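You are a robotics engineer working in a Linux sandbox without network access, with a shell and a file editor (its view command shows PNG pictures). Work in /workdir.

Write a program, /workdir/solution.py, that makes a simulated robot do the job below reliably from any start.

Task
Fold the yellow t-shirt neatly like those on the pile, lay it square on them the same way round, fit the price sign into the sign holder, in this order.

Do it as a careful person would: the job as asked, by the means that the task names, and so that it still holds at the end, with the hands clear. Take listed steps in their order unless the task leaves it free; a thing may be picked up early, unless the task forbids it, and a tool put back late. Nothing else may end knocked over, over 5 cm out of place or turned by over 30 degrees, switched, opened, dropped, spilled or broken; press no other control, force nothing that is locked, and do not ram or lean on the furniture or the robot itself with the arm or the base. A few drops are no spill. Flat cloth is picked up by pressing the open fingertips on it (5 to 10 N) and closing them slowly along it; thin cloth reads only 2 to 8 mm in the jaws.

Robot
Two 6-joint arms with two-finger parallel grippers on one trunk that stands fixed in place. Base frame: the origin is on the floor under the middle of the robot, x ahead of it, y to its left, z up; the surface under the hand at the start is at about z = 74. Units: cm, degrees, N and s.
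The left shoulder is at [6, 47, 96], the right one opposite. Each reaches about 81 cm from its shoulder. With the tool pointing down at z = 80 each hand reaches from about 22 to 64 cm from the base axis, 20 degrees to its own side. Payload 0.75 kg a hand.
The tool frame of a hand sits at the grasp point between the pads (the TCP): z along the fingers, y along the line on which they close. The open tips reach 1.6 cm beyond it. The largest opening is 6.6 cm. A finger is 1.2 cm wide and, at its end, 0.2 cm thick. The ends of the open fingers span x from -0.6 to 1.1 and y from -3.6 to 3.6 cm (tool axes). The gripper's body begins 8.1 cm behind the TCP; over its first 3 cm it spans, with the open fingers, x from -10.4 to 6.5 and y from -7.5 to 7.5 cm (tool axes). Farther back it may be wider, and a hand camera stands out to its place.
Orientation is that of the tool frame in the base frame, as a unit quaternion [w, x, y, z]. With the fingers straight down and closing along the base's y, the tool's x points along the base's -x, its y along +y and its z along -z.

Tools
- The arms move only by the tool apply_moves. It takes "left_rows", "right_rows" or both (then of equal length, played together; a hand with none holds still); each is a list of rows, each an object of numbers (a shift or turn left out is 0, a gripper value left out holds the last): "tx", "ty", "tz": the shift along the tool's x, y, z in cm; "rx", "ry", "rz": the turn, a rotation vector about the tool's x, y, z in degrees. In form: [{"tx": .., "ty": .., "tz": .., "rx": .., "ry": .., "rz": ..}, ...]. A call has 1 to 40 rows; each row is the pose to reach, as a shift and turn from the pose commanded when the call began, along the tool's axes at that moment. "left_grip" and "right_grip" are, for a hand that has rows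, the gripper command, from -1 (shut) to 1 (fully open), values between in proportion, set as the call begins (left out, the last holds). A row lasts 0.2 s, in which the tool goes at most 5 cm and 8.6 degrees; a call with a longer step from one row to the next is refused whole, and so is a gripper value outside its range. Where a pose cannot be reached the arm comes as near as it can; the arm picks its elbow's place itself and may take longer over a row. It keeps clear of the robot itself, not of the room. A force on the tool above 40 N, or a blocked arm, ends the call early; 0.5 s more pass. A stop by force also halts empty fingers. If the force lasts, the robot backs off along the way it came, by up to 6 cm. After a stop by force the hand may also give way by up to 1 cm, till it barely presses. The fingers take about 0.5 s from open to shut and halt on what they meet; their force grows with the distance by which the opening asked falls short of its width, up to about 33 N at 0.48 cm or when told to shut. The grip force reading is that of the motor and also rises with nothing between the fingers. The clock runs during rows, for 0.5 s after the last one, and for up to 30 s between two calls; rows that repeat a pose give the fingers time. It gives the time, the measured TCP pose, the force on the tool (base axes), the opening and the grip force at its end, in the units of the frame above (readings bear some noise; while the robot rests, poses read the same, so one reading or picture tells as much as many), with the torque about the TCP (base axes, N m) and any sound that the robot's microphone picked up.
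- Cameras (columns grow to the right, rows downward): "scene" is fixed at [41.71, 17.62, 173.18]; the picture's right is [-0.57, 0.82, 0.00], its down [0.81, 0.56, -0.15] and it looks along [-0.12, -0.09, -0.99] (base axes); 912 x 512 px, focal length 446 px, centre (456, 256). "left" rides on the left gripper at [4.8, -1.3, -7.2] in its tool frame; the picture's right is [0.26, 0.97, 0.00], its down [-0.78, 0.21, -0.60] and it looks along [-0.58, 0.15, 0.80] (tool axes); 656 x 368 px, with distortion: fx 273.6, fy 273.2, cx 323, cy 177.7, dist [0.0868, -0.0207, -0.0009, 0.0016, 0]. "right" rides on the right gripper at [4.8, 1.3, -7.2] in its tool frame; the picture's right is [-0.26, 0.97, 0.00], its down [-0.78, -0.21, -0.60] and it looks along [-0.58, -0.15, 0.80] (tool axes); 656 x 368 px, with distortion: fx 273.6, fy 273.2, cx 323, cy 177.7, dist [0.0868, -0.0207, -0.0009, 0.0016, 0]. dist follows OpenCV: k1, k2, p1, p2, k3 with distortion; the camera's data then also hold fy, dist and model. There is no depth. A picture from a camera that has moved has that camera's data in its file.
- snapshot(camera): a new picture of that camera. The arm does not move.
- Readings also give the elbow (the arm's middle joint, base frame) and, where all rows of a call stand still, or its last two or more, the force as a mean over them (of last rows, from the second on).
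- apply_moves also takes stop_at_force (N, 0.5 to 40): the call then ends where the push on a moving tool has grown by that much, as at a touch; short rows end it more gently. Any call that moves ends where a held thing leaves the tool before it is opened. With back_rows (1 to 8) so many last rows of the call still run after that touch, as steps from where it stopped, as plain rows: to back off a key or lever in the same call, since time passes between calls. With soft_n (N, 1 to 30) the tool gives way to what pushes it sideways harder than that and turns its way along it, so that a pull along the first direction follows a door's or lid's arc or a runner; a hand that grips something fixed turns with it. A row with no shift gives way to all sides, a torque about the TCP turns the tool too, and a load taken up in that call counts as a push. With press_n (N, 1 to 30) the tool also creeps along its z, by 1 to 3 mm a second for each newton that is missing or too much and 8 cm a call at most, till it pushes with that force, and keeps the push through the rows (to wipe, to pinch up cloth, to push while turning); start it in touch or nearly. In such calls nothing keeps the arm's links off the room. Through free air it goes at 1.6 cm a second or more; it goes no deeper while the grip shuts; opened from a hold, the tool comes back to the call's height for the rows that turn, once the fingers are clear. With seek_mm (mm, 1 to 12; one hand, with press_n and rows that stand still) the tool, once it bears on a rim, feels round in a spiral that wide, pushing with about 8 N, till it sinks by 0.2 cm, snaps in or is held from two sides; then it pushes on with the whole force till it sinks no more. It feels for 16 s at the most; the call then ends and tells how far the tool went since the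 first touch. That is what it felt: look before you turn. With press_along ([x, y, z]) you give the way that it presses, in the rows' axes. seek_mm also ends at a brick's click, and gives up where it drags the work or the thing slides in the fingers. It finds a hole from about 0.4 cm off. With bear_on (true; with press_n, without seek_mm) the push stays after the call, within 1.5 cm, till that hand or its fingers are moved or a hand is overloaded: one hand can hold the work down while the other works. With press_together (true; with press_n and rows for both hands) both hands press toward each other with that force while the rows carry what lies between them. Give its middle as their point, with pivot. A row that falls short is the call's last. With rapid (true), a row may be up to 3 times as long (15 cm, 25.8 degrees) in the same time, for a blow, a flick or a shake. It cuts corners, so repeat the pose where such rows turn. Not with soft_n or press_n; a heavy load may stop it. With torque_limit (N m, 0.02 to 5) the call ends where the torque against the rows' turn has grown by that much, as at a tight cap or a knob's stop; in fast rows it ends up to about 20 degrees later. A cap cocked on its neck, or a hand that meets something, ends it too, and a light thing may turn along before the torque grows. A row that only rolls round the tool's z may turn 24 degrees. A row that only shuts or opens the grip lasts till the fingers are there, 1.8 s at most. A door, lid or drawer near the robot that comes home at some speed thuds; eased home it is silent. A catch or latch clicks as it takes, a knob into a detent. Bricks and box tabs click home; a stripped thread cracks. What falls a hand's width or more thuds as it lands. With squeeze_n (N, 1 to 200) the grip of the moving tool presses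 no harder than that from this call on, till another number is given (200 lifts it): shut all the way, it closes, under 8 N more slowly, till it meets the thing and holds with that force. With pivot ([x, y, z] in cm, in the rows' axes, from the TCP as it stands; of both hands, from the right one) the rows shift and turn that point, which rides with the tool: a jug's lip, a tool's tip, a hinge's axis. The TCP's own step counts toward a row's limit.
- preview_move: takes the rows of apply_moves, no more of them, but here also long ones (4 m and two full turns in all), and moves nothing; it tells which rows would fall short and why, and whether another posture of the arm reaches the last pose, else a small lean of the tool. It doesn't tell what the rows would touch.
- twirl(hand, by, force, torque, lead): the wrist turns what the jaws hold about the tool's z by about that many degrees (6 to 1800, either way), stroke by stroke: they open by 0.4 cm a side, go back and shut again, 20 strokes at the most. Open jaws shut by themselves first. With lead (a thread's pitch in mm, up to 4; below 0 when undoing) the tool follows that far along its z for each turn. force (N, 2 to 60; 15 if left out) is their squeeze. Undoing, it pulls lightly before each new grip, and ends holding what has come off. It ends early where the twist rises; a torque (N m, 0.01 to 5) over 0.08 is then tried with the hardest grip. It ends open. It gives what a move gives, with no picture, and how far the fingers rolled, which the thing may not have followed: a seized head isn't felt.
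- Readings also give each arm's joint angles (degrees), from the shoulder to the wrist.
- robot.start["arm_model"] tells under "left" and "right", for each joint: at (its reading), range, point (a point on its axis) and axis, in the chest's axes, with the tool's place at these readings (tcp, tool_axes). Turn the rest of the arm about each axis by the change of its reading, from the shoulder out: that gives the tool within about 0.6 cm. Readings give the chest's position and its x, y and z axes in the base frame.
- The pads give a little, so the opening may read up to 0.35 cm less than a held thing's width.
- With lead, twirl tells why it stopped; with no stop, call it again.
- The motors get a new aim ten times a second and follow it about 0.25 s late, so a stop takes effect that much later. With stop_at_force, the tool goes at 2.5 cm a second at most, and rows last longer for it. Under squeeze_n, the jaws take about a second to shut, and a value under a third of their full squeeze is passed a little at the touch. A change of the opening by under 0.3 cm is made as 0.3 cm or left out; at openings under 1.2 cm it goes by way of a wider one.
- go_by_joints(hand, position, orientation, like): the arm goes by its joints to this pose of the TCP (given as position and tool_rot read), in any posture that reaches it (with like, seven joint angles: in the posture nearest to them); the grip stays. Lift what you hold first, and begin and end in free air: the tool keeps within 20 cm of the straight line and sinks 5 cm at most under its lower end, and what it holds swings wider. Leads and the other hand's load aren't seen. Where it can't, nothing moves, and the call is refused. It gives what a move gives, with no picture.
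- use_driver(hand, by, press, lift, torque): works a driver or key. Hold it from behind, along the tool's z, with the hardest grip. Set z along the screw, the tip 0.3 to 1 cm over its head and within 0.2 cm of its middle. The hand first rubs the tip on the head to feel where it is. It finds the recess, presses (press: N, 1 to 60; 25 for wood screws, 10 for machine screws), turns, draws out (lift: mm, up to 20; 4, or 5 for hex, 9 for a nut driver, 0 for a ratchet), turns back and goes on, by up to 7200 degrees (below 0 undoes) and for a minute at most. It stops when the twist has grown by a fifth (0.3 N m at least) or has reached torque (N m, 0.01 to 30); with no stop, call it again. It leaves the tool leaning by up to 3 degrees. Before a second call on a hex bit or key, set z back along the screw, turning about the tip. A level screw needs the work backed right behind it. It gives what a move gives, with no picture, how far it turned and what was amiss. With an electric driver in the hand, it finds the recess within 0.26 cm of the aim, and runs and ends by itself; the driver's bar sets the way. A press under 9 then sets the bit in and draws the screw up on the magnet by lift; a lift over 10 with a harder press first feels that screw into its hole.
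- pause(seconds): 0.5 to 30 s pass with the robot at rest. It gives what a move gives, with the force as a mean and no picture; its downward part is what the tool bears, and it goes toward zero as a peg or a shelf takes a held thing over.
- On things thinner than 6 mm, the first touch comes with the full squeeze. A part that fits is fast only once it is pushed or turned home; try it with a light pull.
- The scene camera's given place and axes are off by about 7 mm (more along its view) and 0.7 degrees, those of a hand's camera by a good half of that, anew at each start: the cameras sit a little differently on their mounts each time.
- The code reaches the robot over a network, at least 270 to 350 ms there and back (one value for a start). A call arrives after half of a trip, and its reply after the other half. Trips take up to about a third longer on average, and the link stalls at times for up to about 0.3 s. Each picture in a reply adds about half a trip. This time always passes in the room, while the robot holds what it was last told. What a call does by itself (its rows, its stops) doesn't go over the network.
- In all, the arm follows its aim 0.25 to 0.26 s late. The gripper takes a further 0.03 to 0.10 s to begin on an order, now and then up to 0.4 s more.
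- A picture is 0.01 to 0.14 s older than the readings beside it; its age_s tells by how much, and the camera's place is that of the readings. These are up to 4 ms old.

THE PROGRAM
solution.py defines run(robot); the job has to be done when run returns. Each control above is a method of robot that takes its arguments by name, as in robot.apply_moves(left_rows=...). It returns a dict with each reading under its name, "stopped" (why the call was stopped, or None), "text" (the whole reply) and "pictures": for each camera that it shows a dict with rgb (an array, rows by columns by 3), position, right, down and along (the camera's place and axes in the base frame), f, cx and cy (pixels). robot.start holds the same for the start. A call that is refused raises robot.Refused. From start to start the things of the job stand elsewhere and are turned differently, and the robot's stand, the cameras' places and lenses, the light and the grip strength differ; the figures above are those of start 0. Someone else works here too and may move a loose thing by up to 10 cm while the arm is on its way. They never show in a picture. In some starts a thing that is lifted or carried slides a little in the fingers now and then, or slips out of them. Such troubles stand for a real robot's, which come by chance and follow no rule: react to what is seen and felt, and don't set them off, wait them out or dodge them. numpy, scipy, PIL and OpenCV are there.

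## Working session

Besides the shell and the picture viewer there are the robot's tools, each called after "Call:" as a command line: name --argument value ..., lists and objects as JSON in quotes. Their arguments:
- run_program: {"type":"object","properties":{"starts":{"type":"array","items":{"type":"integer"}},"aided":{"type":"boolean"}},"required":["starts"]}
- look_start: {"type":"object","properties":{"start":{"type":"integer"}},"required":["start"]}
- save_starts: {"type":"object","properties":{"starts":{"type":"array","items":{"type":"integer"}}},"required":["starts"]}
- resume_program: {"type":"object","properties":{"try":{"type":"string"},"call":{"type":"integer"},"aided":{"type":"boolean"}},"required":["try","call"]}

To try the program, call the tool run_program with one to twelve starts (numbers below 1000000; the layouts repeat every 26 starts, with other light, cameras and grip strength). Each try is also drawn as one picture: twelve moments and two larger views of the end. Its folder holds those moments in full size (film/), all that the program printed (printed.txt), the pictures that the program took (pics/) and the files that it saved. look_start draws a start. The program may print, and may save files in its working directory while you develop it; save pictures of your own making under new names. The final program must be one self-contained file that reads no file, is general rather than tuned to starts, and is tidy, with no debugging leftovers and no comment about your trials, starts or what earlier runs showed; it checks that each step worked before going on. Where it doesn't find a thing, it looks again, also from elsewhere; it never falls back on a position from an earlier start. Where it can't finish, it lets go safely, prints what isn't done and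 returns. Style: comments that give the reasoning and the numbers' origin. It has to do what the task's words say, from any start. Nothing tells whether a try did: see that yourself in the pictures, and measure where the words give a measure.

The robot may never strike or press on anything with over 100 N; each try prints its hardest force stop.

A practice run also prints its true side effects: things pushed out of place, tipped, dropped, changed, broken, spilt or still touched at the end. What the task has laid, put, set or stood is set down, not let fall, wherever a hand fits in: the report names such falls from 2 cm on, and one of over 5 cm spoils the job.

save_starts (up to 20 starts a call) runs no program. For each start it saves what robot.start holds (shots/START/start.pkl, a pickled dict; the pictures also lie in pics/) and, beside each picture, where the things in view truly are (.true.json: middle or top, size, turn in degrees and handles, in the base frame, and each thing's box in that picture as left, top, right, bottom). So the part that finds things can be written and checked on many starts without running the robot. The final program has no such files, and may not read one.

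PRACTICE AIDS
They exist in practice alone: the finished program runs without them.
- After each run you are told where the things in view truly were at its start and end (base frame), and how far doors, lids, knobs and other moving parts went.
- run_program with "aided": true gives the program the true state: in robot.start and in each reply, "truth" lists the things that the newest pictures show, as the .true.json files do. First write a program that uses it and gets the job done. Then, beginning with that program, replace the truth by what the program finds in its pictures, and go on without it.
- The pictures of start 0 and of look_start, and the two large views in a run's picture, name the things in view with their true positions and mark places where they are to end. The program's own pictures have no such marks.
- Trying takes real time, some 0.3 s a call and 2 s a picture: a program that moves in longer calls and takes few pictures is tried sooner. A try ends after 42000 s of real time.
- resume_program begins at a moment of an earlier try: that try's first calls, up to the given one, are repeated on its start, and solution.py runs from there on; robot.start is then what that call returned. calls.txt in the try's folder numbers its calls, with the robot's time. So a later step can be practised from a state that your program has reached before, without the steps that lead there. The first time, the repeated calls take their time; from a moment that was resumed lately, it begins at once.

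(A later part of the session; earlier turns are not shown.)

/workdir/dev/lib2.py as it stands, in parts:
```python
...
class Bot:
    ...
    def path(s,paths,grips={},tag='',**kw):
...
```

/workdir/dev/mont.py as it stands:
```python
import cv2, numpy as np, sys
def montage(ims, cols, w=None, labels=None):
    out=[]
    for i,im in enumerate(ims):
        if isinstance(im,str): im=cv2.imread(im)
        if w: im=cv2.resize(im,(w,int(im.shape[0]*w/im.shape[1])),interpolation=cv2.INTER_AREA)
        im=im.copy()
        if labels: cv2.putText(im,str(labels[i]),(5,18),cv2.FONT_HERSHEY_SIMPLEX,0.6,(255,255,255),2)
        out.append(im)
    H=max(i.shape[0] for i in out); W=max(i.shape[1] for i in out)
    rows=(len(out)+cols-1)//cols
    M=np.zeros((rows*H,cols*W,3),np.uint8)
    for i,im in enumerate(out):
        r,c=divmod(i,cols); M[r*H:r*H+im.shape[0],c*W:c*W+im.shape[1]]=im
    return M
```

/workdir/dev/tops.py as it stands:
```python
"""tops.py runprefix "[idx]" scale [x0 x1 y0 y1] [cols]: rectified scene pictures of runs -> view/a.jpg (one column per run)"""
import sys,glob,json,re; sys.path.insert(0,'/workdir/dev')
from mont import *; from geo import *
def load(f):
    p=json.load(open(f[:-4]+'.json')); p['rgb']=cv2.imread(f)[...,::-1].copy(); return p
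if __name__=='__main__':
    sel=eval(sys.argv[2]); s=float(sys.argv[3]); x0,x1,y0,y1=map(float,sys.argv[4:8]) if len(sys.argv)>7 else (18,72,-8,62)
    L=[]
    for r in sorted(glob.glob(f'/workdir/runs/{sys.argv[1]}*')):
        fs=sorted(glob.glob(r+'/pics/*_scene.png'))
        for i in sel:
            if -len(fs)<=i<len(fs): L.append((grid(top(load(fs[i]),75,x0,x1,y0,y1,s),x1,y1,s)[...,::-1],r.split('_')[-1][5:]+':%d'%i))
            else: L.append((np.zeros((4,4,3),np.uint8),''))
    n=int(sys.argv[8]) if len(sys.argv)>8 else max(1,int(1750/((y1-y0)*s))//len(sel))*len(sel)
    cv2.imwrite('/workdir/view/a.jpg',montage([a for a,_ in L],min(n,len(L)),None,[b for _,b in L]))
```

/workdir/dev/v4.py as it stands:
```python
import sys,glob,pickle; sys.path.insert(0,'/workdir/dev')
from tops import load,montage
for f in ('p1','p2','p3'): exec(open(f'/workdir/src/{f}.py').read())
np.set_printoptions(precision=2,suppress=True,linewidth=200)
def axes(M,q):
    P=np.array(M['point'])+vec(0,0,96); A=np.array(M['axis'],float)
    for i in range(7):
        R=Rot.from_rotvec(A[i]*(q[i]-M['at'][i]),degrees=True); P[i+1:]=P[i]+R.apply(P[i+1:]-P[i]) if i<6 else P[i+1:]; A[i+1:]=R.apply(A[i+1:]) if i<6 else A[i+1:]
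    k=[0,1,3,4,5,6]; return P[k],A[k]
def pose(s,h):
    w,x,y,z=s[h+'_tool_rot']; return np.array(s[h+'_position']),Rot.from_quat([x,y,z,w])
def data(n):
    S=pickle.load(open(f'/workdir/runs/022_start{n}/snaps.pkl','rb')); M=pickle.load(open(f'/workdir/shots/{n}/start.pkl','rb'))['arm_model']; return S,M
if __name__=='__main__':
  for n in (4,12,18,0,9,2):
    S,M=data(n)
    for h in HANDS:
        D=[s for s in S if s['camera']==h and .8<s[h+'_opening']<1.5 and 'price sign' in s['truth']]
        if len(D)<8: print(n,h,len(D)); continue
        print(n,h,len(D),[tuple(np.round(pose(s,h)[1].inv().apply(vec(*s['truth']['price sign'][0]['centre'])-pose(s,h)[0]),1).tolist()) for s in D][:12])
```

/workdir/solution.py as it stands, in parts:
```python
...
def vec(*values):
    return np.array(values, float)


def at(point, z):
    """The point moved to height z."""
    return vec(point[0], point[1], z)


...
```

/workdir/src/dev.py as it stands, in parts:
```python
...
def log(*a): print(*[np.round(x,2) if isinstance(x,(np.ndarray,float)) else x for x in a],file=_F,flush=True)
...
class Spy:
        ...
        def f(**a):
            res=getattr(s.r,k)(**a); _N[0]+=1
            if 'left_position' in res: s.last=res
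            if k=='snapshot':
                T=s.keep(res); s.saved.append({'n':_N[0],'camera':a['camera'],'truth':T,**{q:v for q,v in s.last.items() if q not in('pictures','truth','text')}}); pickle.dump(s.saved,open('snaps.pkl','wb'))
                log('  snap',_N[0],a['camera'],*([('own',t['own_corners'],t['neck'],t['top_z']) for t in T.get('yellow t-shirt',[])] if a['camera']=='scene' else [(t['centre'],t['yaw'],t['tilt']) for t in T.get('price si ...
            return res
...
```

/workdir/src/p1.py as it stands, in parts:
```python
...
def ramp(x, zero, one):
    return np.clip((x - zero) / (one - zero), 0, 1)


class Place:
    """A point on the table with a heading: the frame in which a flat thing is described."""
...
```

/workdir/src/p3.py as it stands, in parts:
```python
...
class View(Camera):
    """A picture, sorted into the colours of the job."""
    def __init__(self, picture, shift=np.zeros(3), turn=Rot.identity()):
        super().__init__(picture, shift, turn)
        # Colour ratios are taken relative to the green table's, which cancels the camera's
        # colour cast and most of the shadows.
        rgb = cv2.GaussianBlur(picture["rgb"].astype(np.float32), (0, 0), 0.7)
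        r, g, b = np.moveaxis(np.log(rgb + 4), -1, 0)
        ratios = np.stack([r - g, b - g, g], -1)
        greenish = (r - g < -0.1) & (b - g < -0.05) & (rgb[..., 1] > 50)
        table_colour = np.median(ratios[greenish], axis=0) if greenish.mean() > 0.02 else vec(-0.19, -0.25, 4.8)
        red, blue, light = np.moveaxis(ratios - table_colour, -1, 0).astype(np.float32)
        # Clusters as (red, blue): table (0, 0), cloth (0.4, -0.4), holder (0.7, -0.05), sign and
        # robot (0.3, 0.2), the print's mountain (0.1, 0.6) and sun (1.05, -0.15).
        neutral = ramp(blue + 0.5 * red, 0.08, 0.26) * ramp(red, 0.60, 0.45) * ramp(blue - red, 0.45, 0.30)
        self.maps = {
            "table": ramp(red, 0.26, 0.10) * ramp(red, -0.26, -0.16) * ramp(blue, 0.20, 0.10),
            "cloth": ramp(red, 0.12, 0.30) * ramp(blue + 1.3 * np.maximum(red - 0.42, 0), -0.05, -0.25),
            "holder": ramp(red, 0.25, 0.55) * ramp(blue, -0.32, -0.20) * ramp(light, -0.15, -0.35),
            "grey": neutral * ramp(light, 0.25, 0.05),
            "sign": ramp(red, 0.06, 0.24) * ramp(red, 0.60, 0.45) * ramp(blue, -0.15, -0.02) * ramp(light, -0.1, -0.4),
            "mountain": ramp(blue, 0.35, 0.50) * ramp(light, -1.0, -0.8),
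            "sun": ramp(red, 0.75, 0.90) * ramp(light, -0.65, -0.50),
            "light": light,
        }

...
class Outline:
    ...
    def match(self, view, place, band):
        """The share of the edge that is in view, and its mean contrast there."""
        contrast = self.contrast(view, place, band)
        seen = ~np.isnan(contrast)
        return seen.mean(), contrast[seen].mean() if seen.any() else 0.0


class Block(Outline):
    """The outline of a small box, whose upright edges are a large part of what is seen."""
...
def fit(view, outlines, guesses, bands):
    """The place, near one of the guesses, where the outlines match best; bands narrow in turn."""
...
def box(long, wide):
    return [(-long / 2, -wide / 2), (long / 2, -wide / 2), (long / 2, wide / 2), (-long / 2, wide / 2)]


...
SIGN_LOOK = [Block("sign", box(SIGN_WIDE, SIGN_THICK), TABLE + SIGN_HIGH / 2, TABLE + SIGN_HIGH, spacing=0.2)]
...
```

```bash
cd /workdir; cat runs/021_start*/log.txt | head -60 | cut -c1-260; cat dev/e14.py | head -60
```

```text
[1 park t=2.7 w=2] l [ 32.3  62.1 109.2] e[ 0.3  0.1 -0.8] F[2 2 3] o6.61 g0.1 q[94  0 97  0] 
[2 park t=5.5 w=4] r [ 32.3 -62.2 109.2] e[ 0.4 -0.2 -0.8] F[ 4 -2  3] o6.61 g0.0 q[94  0 97  0] 
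  snap 3 scene ('own', [[49.0, 27.2, 74.2], [56.0, 28.6, 74.2], [61.5, 17.6, 74.1], [51.9, 35.9, 74.1]], [64.8, 25.3, 74.5], 84.4)
off [-0.51  1.22  0.  ]
PILE (62.9 -3.3 h24.0) (np.float64(1.0), np.float32(0.46556318))
[4 main t=9.0 w=8] l [39.6 18.2 97.9] e[ 0.1  0.2 -0.1] F[1 0 2] o6.61 g0.1 q[118   0  25   0] 
[5 main t=11.6 w=10] r [39.4 -1.5 97.1] e[-0.1 -0.5 -0.9] F[-3 -4 -1] o6.61 g0.1 q[89  0 33  0] 
[6 main t=13.5 w=12] l [39.6 17.7 84. ] e[ 0.  -0.3 -0. ] F[ 2 -1  1] o0.0 g25.4 q[138   0 -38   0] | r [39.4 -1.1 83.8] e[-0.1 -0.1 -0.2] F[0 1 2] o0.0 g24.8 q[110   1 -22  -1] 
  snap 7 scene ('own', [[49.0, 27.2, 74.2], [56.0, 28.6, 74.2], [61.5, 17.6, 74.1], [51.9, 35.9, 74.1]], [64.8, 25.3, 74.5], 84.4) ([62.2, -2.5], 20.0) ([62.5, -2.7], 22.0)
[8 main t=16.0 w=14] l [51.2 13.1 85.2] e[-0.3  0.1 -0.8] F[-3  2  0] o0.0 g25.6 q[110   0 -20   0] | r [ 46.9 -11.5  81.7] e[-0.6 -0.5 -2.3] F[ 2  3 -2] o0.0 g24.0 q[115  -1 -25   0] 
  snap 9 scene ('own', [[49.0, 27.2, 74.2], [56.0, 28.6, 74.2], [61.5, 17.6, 74.1], [51.9, 35.9, 74.1]], [64.8, 25.3, 74.5], 84.4) ([62.5, -2.7], 22.0) ([62.2, -2.5], 20.0)
[10 main t=18.5 w=16] l [37.3 11.5 80.4] e[-0.2  0.5 -1.6] F[ 3 -1 -3] o0.0 g25.9 q[124  -1 -12   0] | r [ 36.2 -10.4  82.2] e[-0.3 -0.4 -1.8] F[ 3  1 -3] o0.0 g24.3 q[123   2  -8  -2] 
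  snap 11 scene ('own', [[49.0, 27.2, 74.2], [56.0, 28.6, 74.2], [61.5, 17.6, 74.1], [51.9, 35.9, 74.1]], [64.8, 25.3, 74.5], 84.4) ([62.2, -2.5], 20.0) ([62.5, -2.7], 22.0)
[12 park t=20.5 w=18] l [37.5 11.6 94. ] e[-0.   0.6 -2. ] F[ 0  0 -2] o0.0 g26.0 q[118   3  14  -4] 
[13 park t=23.1 w=20] l [ 32.2  61.9 108.8] e[ 0.3 -0.1 -1.2] F[ 0  0 -3] o0.0 g25.9 q[95  0 96  0] 
tilt 0 109.0
[14 main t=26.4 w=22] r [ 41.4 -19.1  91.5] e[-0.4 -0.1 -0.5] F[-4 -2  0] o3.99 g0.0 q[ 87   0  72 -71] 
[15 settle t=28.2 w=23] r [ 42.4 -20.6  83. ] e[-0.1  0.3  0. ] F[0 1 1] o3.99 g0.0 q[ 94   0  58 -73] 
[16 settle t=29.5 w=24] r [ 42.4 -21.   82.8] e[-0.1  0.1 -0.2] F[2 1 1] o3.99 g0.1 q[ 94   0  57 -73] 
[17 settle t=30.8 w=25] r [ 42.4 -21.   82.8] e[-0.2  0.  -0.4] F[1 0 1] o3.99 g0.2 q[ 94   0  57 -73] 
[18 settle t=32.0 w=25] r [ 42.3 -21.   82.8] e[-0.3 -0.1 -0.6] F[-1  0  0] o3.99 g0.0 q[ 94   0  57 -73] 
  snap 19 right ([41.8, -19.0, 76.5], -71.0, 0) ([62.5, -2.7], 22.0) ([62.2, -2.5], 20.0)
[20 settle t=33.7 w=27] r [ 41.6 -19.5  80.9] e[-0.2 -0.5 -0.6] F[-3 -3  0] o3.99 g0.1 q[ 94   0  56 -71] 
[21 settle t=35.1 w=28] r [ 41.8 -19.   81.3] e[-0.2 -0.4 -0.7] F[-3 -2  0] o3.99 g0.1 q[ 92   0  56 -71] 
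[22 settle t=36.4 w=28] r [ 41.8 -18.9  81.3] e[-0.2 -0.3 -0.9] F[-3 -3 -1] o3.99 g0.0 q[ 92   0  57 -71] 
[23 settle t=37.6 w=29] r [ 41.8 -18.9  81.3] e[-0.3 -0.2 -1. ] F[-2 -2  0] o3.99 g0.0 q[ 92   0  57 -71] 
  snap 24 right ([41.8, -19.0, 76.5], -71.0, 0) ([62.2, -2.5], 20.0) ([62.5, -2.7], 22.0)
[25 settle t=39.4 w=31] r [ 41.7 -18.9  78.5] e[-0.1  0.1 -0.1] F[1 1 2] o3.99 g0.0 q[ 94   0  52 -71] 
[26 settle t=40.6 w=32] r [ 41.7 -19.   78.4] e[-0.2  0.1 -0.4] F[1 0 1] o3.99 g0.1 q[ 94   0  52 -71] 
[27 settle t=41.9 w=33] r [ 41.6 -19.2  78.3] e[-0.4 -0.1 -0.6] F[-1 -1  1] o3.99 g0.0 q[ 94   0  52 -71] 
[28 settle t=43.1 w=34] r [ 41.5 -19.2  78.4] e[-0.6 -0.3 -0.7] F[-2 -3  0] o3.99 g0.0 q[ 94   0  53 -71] 
  snap 29 right ([41.8, -19.0, 76.5], -71.0, 0) ([62.2, -2.5], 20.0) ([62.5, -2.7], 22.0)
[30 main t=46.2 w=37] r [ 41.6 -19.2  78.5] e[-0.6 -0.3 -0.7] F[-3 -2  1] o1.1 g13.7 q[ 93   0  53 -71] 
[31 main t=48.1 w=39] r [33.2 -9.6 84.2] e[-0.3 -0.6 -0.8] F[-4 -4  0] o1.1 g13.8 q[ 88   0  62 -36] 
[32 settle t=49.5 w=41] r [ 29.9 -11.1  80.6] e[-0.1 -0.6 -1.8] F[ 2  4 -2] o1.1 g14.0 q[ 98   0  55 -34] 
[33 settle t=50.8 w=42] r [ 29.7 -10.9  81.6] e[-0.4 -0.9 -2.3] F[ 0  0 -2] o1.1 g13.1 q[ 96   0  57 -33] 
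  snap 34 right ([29.4, -10.7, 79.7], -92.0, 3) ([62.2, -2.5], 20.0) ([62.5, -2.7], 22.0)
[35 settle t=52.9 w=45] r [ 36.5 -10.9  82. ] e[-0.5 -0.4 -0.5] F[-3 -4  1] o1.1 g13.8 q[ 87   0  60 -40] 
[36 settle t=54.2 w=46] r [ 36.9 -10.5  82.3] e[-0.5 -0.4 -0.6] F[-3 -3  0] o1.1 g13.6 q[ 85   0  61 -40] 
  snap 37 right ([36.8, -10.3, 80.3], -92.0, 0) ([62.2, -2.5], 20.0) ([62.5, -2.7], 22.0)
[38 settle t=56.1 w=48] r [ 33.2 -12.4  80.6] e[-0.2 -0.4 -1.9] F[ 3  4 -1] o1.1 g14.0 q[ 95   0  56 -38] 
[39 settle t=57.4 w=49] r [ 33.2 -12.4  81.6] e[-0.5 -0.7 -2.4] F[-2 -1 -2] o1.1 g14.3 q[ 94   0  58 -38] 
  snap 40 right ([32.9, -12.3, 79.7], -92.0, 3) ([62.2, -2.5], 20.0) ([62.5, -2.7], 22.0)
[41 settle t=59.1 w=52] r [33.1 -9.5 81.1] e[-0.4 -0.5 -0.4] F[-3 -3  1] o1.1 g13.2 q[ 90   0  58 -38] 
[42 settle t=60.4 w=53] r [33.5 -8.9 81.4] e[-0.4 -0.3 -0.4] F[-2 -3  0] o1.1 g13.7 q[ 88   0  58 -38] 
  snap 43 right ([33.3, -8.7, 79.5], -91.0, 0) ([62.2, -2.5], 20.0) ([62.5, -2.7], 22.0)
[44 settle t=62.1 w=55] r [33.6 -8.9 80.9] e[-0.2  0.1 -0.1] F[0 0 1] o1.1 g13.6 q[ 88   0  57 -38] 
[45 settle t=63.4 w=57] r [33.7 -9.2 80.7] e[-0.3 -0.  -0.4] F[-2 -2  0] o1.1 g13.6 q[ 88   0  57 -38] 
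[46 settle t=64.6 w=58] r [33.7 -9.3 80.8] e[-0.4 -0.3 -0.6] F[-2 -4  0] o1.1 g13.6 q[ 88   0  58 -38] 
[47 settle t=65.8 w=59] r [33.9 -9.1 81. ] e[-0.4 -0.3 -0.5] F[-4 -4  0] o1.1 g13.9 q[ 88   0  58 -38] 
  snap 48 right ([33.7, -8.9, 79.1], -91.0, 1) ([62.2, -2.5], 20.0) ([62.5, -2.7], 22.0)
[49 main t=80.4 w=77] r [33.8 -9.3 78.6] e[-0.4 -0.4 -2.9] F[0 1 5] o1.1 g13.7 q[ 89   1  54 -39] ['the right tool went since the first touch: [-0.14, -0.3, -1.68]', 'stopped in row 10 (right hand): it sank and bears again, or is held from two sides; the comma
  snap 50 right ([33.7, -9.1, 77.1], -90.0, 1) ([62.2, -2.5], 20.0) ([62.5, -2.7], 22.0)
seated? 0.13
[51 main t=82.1 w=79] r [33.9 -9.2 78.6] e[ 0.  0. -0.] F[1 2 0] o3.0 g0.1 q[ 89   1  54 -39] 
[52 main t=83.4 w=80] r [33.5 -9.8 82. ] e[-0.3 -0.5 -1.6] F[ 0  0 -3] o3.0 g0.1 q[ 89   0  60 -38] 
  snap 53 right ([33.6, -9.1, 77.1], -90.0, 0) ([62.2, -2.5], 20.0) ([62.5, -2.7], 22.0)
[54 park t=85.3 w=82] r [33.6 -9.5 94.4] e[-0.2 -0.2 -1.6] F[-1  0 -2] o3.0 g0.2 q[ 78   0  79 -38] 
[55 park t=88.0 w=84] r [ 32.5 -62.1 109.1] e[ 0.5 -0.1 -0.9] F[ 3 -2  2] o3.0 g0.2 q[94  0 96  0] 
  snap 56 scene ('own', [[49.0, 27.2, 74.2], [56.0, 28.6, 74.2], [61.5, 17.6, 74.1], [51.9, 35.9, 74.1]], [64.8, 25.3, 74.5], 84.4)
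def tip(h,p,lo=20):
    q=np.array(p,float)
    for _ in range(3):
        _,R=radial(h,q,lo); q=p-TIP*R.apply(UP)
    return q,R
def main(robot):
    b=Arms(robot); snap=lambda c:robot.snapshot(camera=c)['pictures'][c]
    b.park(); v=View(snap('scene'))
    sg=TRUTH['price sign'][0]; H=vec(*TRUTH['sign holder'][0]['top']); h='right'
    def pile(g):
        v=View(snap('scene')); p=fit(v,PILE_LOOK,[Place(g.origin+vec(i,j,0),g.heading+k) for i in(-3,0,3) for j in (-3,0,3) for k in (-12,0,12)],(2,1,.5)); log('PILE',p,PILE_LOOK[0].match(v,p,.5)); return p
    hp=fit(v,HOLDER_LOOK,[Place(H+vec(i,j,0),90) for i in range(-3,4) for j in range(-3,4)],(.8,.4)); off=at(H,0)-hp.origin; log('off',off)
    P=fit(v,PILE_LOOK,[Place(vec(i,j,0),k) for i in range(48,72,2) for j in range(-22,14,2) for k in range(-30,31,10)],(2,1,.5)); log('PILE',P,PILE_LOOK[0].match(v,P,.5))
    # calibration poses
    for i,(pl,pr,t) in enumerate([(vec(6,27,10),vec(6,8,10),60),(vec(18,22,12),vec(14,-2,10),60),(vec(4,20,8),vec(3,-1,10),45)]):
        W={'left':at(H,74)+pl,'right':at(H,74)+pr}
        if i==0:
            for k in HANDS: b.approach(k,radial(k,at(W[k],98),40))
        b.move({k:[radial(k,W[k],t)] for k in HANDS},{k:0 for k in HANDS},hold=2); snap('scene')
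    b.park(['left'])
    c=vec(*sg['centre']); hd=nearest_turn(sg['yaw'],bearing(h,c)+20)
    tilt=next(t for t in range(0,45,5) if posture(h,at(H,84),aim(90,t))[0]>1); R=aim(hd,tilt); log('tilt',tilt,hd)
    def settle(p,R,n=3):
        b.go(h,(p,R),step=2)
        for _ in range(n):
            e=p-b.pose(h)[0]
            if np.linalg.norm(e)<.12: break
            b.go(h,(b.aimed[h][0]+e*.8,R),hold=1)
    b.go(h,radial(h,at(b.aimed[h][0],92),20),leaned(h,at(c,92),R),jaws=4)
    settle(at(c,83)-way(hd)*2,R); snap(h)
    settle(at(c,81.5),R); snap(h)
    settle(at(c,78.6),R); snap(h); b.set_jaws({h:0},squeeze_n=15); z0=b.pose(h)[0][2]
    G=aim(90,tilt)
    b.go(h,(at(c,85),R),(at(H,85),G))
    for d in (vec(-3.5,-1.5,0),vec(3.5,-1.5,0),vec(0,-3,0)): settle(at(H,z0+4)+d,G,1); snap(h)
    s=TRUTH['price sign'][0]; G=Rot.from_euler('z',90-nearest_turn(s['yaw'],90),degrees=True)*G
    settle(at(H,z0+3),G); snap(h); s=TRUTH['price sign'][0]
    settle(b.pose(h)[0]+at(H,79.1)-vec(*s['centre'])+vec(.2,.2,0),G); snap(h)
    b.play({h:[b.aimed[h]]*10},seek_mm=6,**b.pressing(h,8)); snap(h); log('seated?',b.pose(h)[0][2]-z0)
    b.set_jaws({h:3},squeeze_n=200); b.go(h,(b.aimed[h][0]+UP*5,G)); snap(h); b.park([h]); snap('scene')
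    def squeeze(P0,P1,s,together):
        def pos(f,w,z):
            Q=Place(P0.origin+(P1.origin-P0.origin)*f+off,P0.heading+(P1.heading-P0.heading)*f)
            return {h:tip(h,Q(s,k*w,z)) for h,k in (('left',1),('right',-1))}
        J=lambda *L:{h:[x[h] for x in L] for h in HANDS}
        for k in HANDS: b.approach(k,radial(k,at(pos(0,13,90)[k][0],96),20))
        b.move(J(pos(0,12,88),pos(0,12,77.5)),{h:0 for h in HANDS})
        e={h:b.lag(h) for h in HANDS}
        E=lambda W:{h:[(p-e[h]*UP,R) for p,R in w] for h,w in W.items()}
        b.move(E(J(pos(0,12,75.3))),step=1.2)
        kw=dict(press_n=5,press_together=True) if together else {}
        w=9.6 if together else 8.2
        b.move(E(J(pos(0,w,75.3))),step=.8)
        if together: b.play({h:[b.aimed[h]]*6 for h in HANDS},**kw)
        snap('scene')
        b.move(E(J(*[pos(f,w,75.3) for f in np.arange(1,9)/8])),step=1.2,**kw); snap('right')
        b.move(E(J(pos(1,12,75.5),pos(1,13,85))),step=2); b.park()
    s=-7 if P.origin[1]>-10 else -9
    P1=Place(P.origin+vec(-3,0,0),P.heading-25); log('WANT',P1); squeeze(P,P1,s,True); P1=pile(P1)
    squeeze(P1,P,s,False); P2=pile(P)
```

```bash
cd /workdir; ls runs | tail -22; python3 - <<'E'
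import sys,glob; sys.path.insert(0,'dev')
from tops import *
r=sorted(glob.glob('runs/021*'))[0]; fs=sorted(glob.glob(r+'/pics/*_right.png')); print(r,len(fs))
cv2.imwrite('view/a.jpg',montage([cv2.imread(f) for f in fs[1:10]],3,None,[f[-13:] for f in fs[1:10]]))
E
```

```text
016_start16
016_start22
016_start24
016_start7
017_start2
018_start2
020_start17
020_start18
020_start2
020_start4
021_start12
021_start17
021_start18
021_start2
021_start23
021_start4
022_start0
022_start12
022_start18
022_start2
022_start4
022_start9
runs/021_start12 14
```

View /workdir/view/a.jpg

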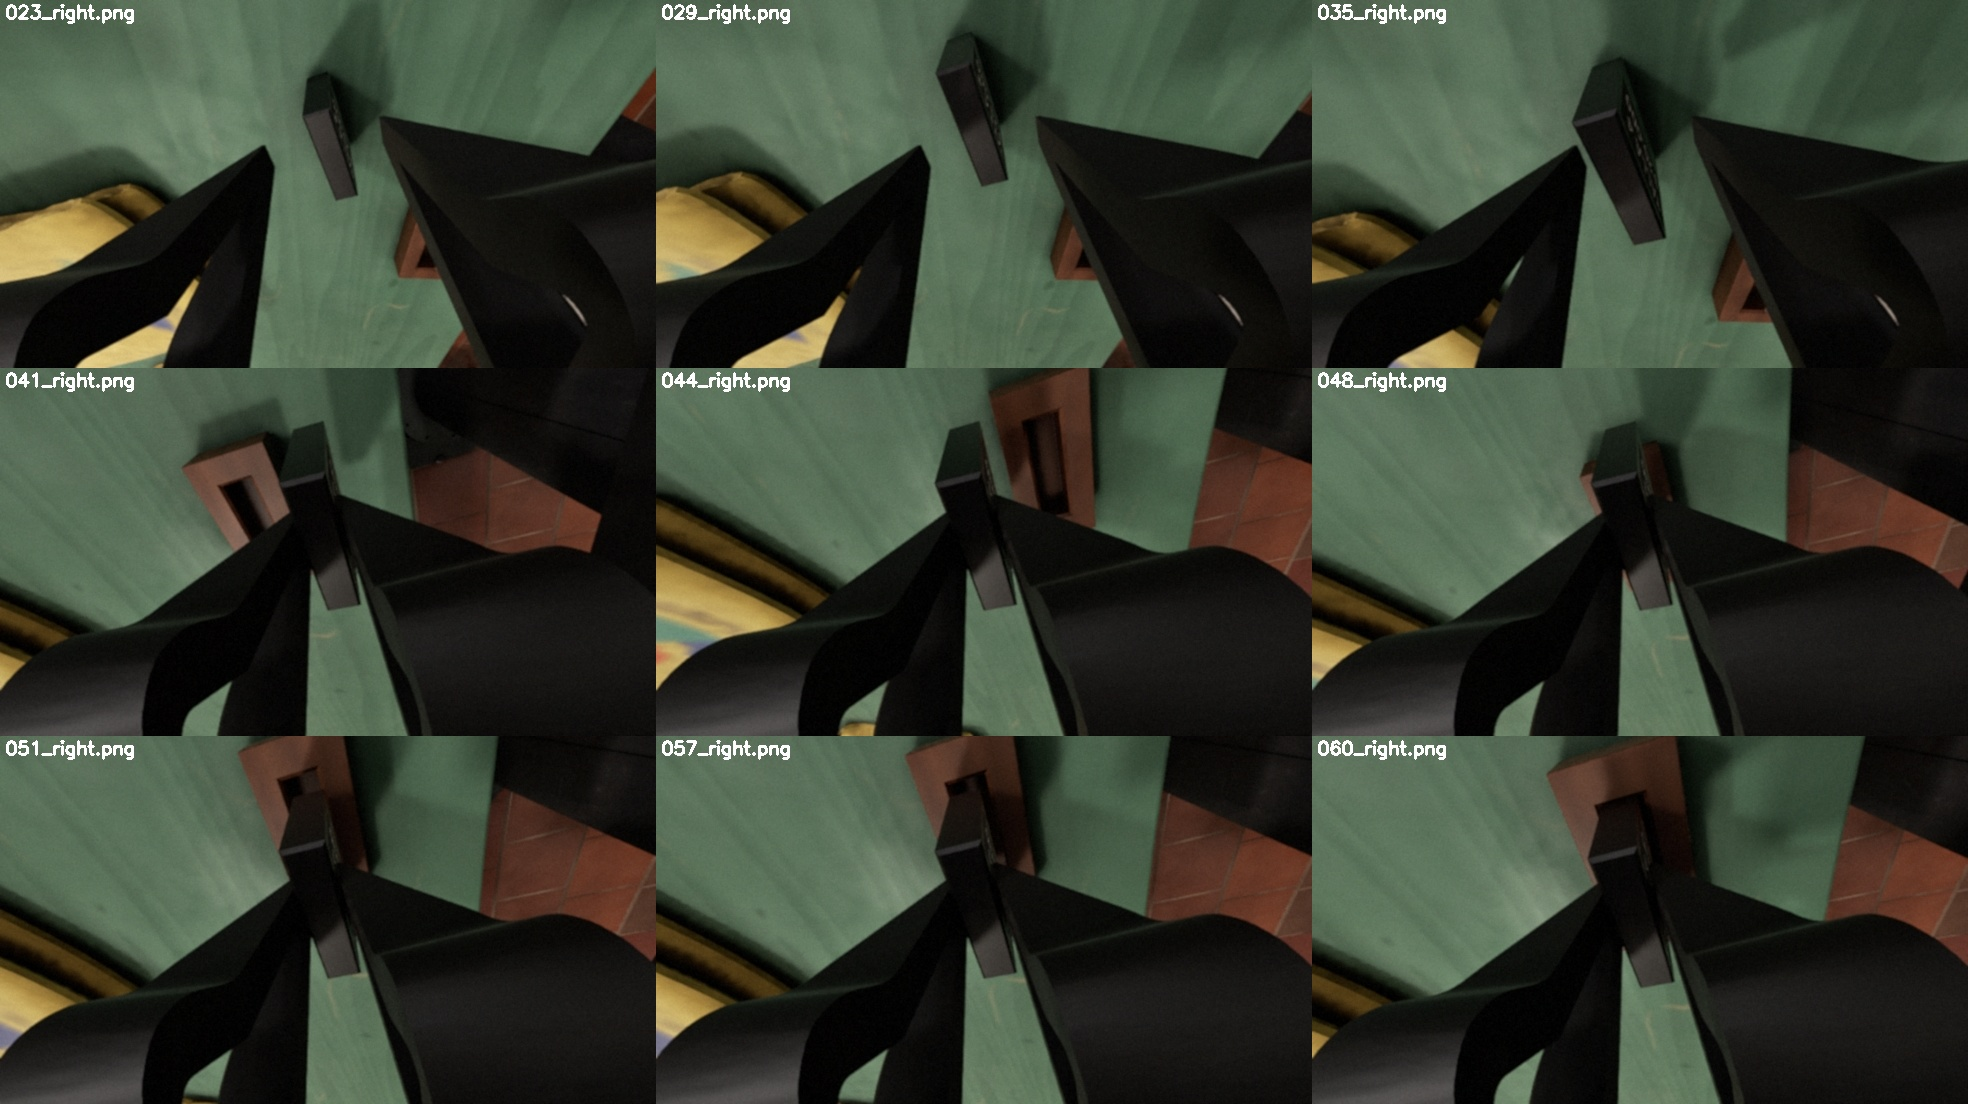

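```bash
cd /workdir; python3 - <<'E'
s=open('src/p3.py').read()
s=s.replace('''            "light": light,\n''','''            "dark": ramp(light, 0.2, -1.8),\n            "light": light,\n''')
open('src/p3.py','w').write(s)
E
cd dev; cat > v15.py <<'E'
from v4 import *
import os
fm=lambda p:'%5.2f %5.2f %4.0f'%(*p.origin[:2],p.heading)
LOOKS={'half':SIGN_LOOK,'top':[Block('sign',box(5,1.2),78.7,79,spacing=.2)],'dark':[Block('dark',box(5,1.2),74,79,spacing=.2)]}
import re
for r in sorted(glob.glob('/workdir/runs/021*')):
    fs=sorted(glob.glob(r+'/pics/*_right.png'))[1:]
    T=[eval(m) for m in re.findall(r'snap \d+ right (\(\[.*?\], .*?, .*?\))',open(r+'/log.txt').read())]
    for i in (0,1,2):
        v=View(load(fs[i])); c,yaw,_=T[i]; out=r[-7:]+' %d'%i
        for k,look in LOOKS.items():
            p=fit(v,look,[Place(vec(*c)+vec(a,b,0),yaw+d) for a in np.arange(-2,2.1,.5) for b in (-2,-1,0,1,2) for d in (0,)],(.5,.25,.12))
            out+=' | %s %s c%.2f'%(k,fm(Place(p.origin-at(c,0),p.heading-yaw)),look[0].match(v,p,.25)[1])
        print(out)
E
python3 v15.py
```

```text
start12 0 | half -0.05 -0.03    3 c0.60 | top -0.04  0.07    3 c0.66 | dark -0.00  0.00    3 c0.26
start12 1 | half  0.06  0.05    2 c0.66 | top  0.13  0.08    3 c0.72 | dark  0.11  0.07    3 c0.30
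start12 2 | half  0.03  0.25    3 c0.60 | top  0.12  0.28    3 c0.71 | dark  0.10  0.18    4 c0.40
start17 0 | half  0.30 -0.35    2 c0.61 | top  0.22 -0.13    3 c0.60 | dark -1.97  1.12    8 c0.19
start17 1 | half  0.39 -0.33    2 c0.65 | top  0.33 -0.11    3 c0.58 | dark  0.42 -0.27    2 c0.25
start17 2 | half  0.44 -0.34    2 c0.65 | top  0.34 -0.10    3 c0.52 | dark  0.47 -0.28    1 c0.37<string>:1: SyntaxWarning: 'tuple' object is not callable; perhaps you missed a comma?
Traceback (most recent call last):
  File "/workdir/dev/v15.py", line 8, in <module>
    T=[eval(m) for m in re.findall(r'snap \d+ right (\(\[.*?\], .*?, .*?\))',open(r+'/log.txt').read())]
       ~~~~^^^
  File "<string>", line 1, in <module>
TypeError: 'tuple' object is not callable
```

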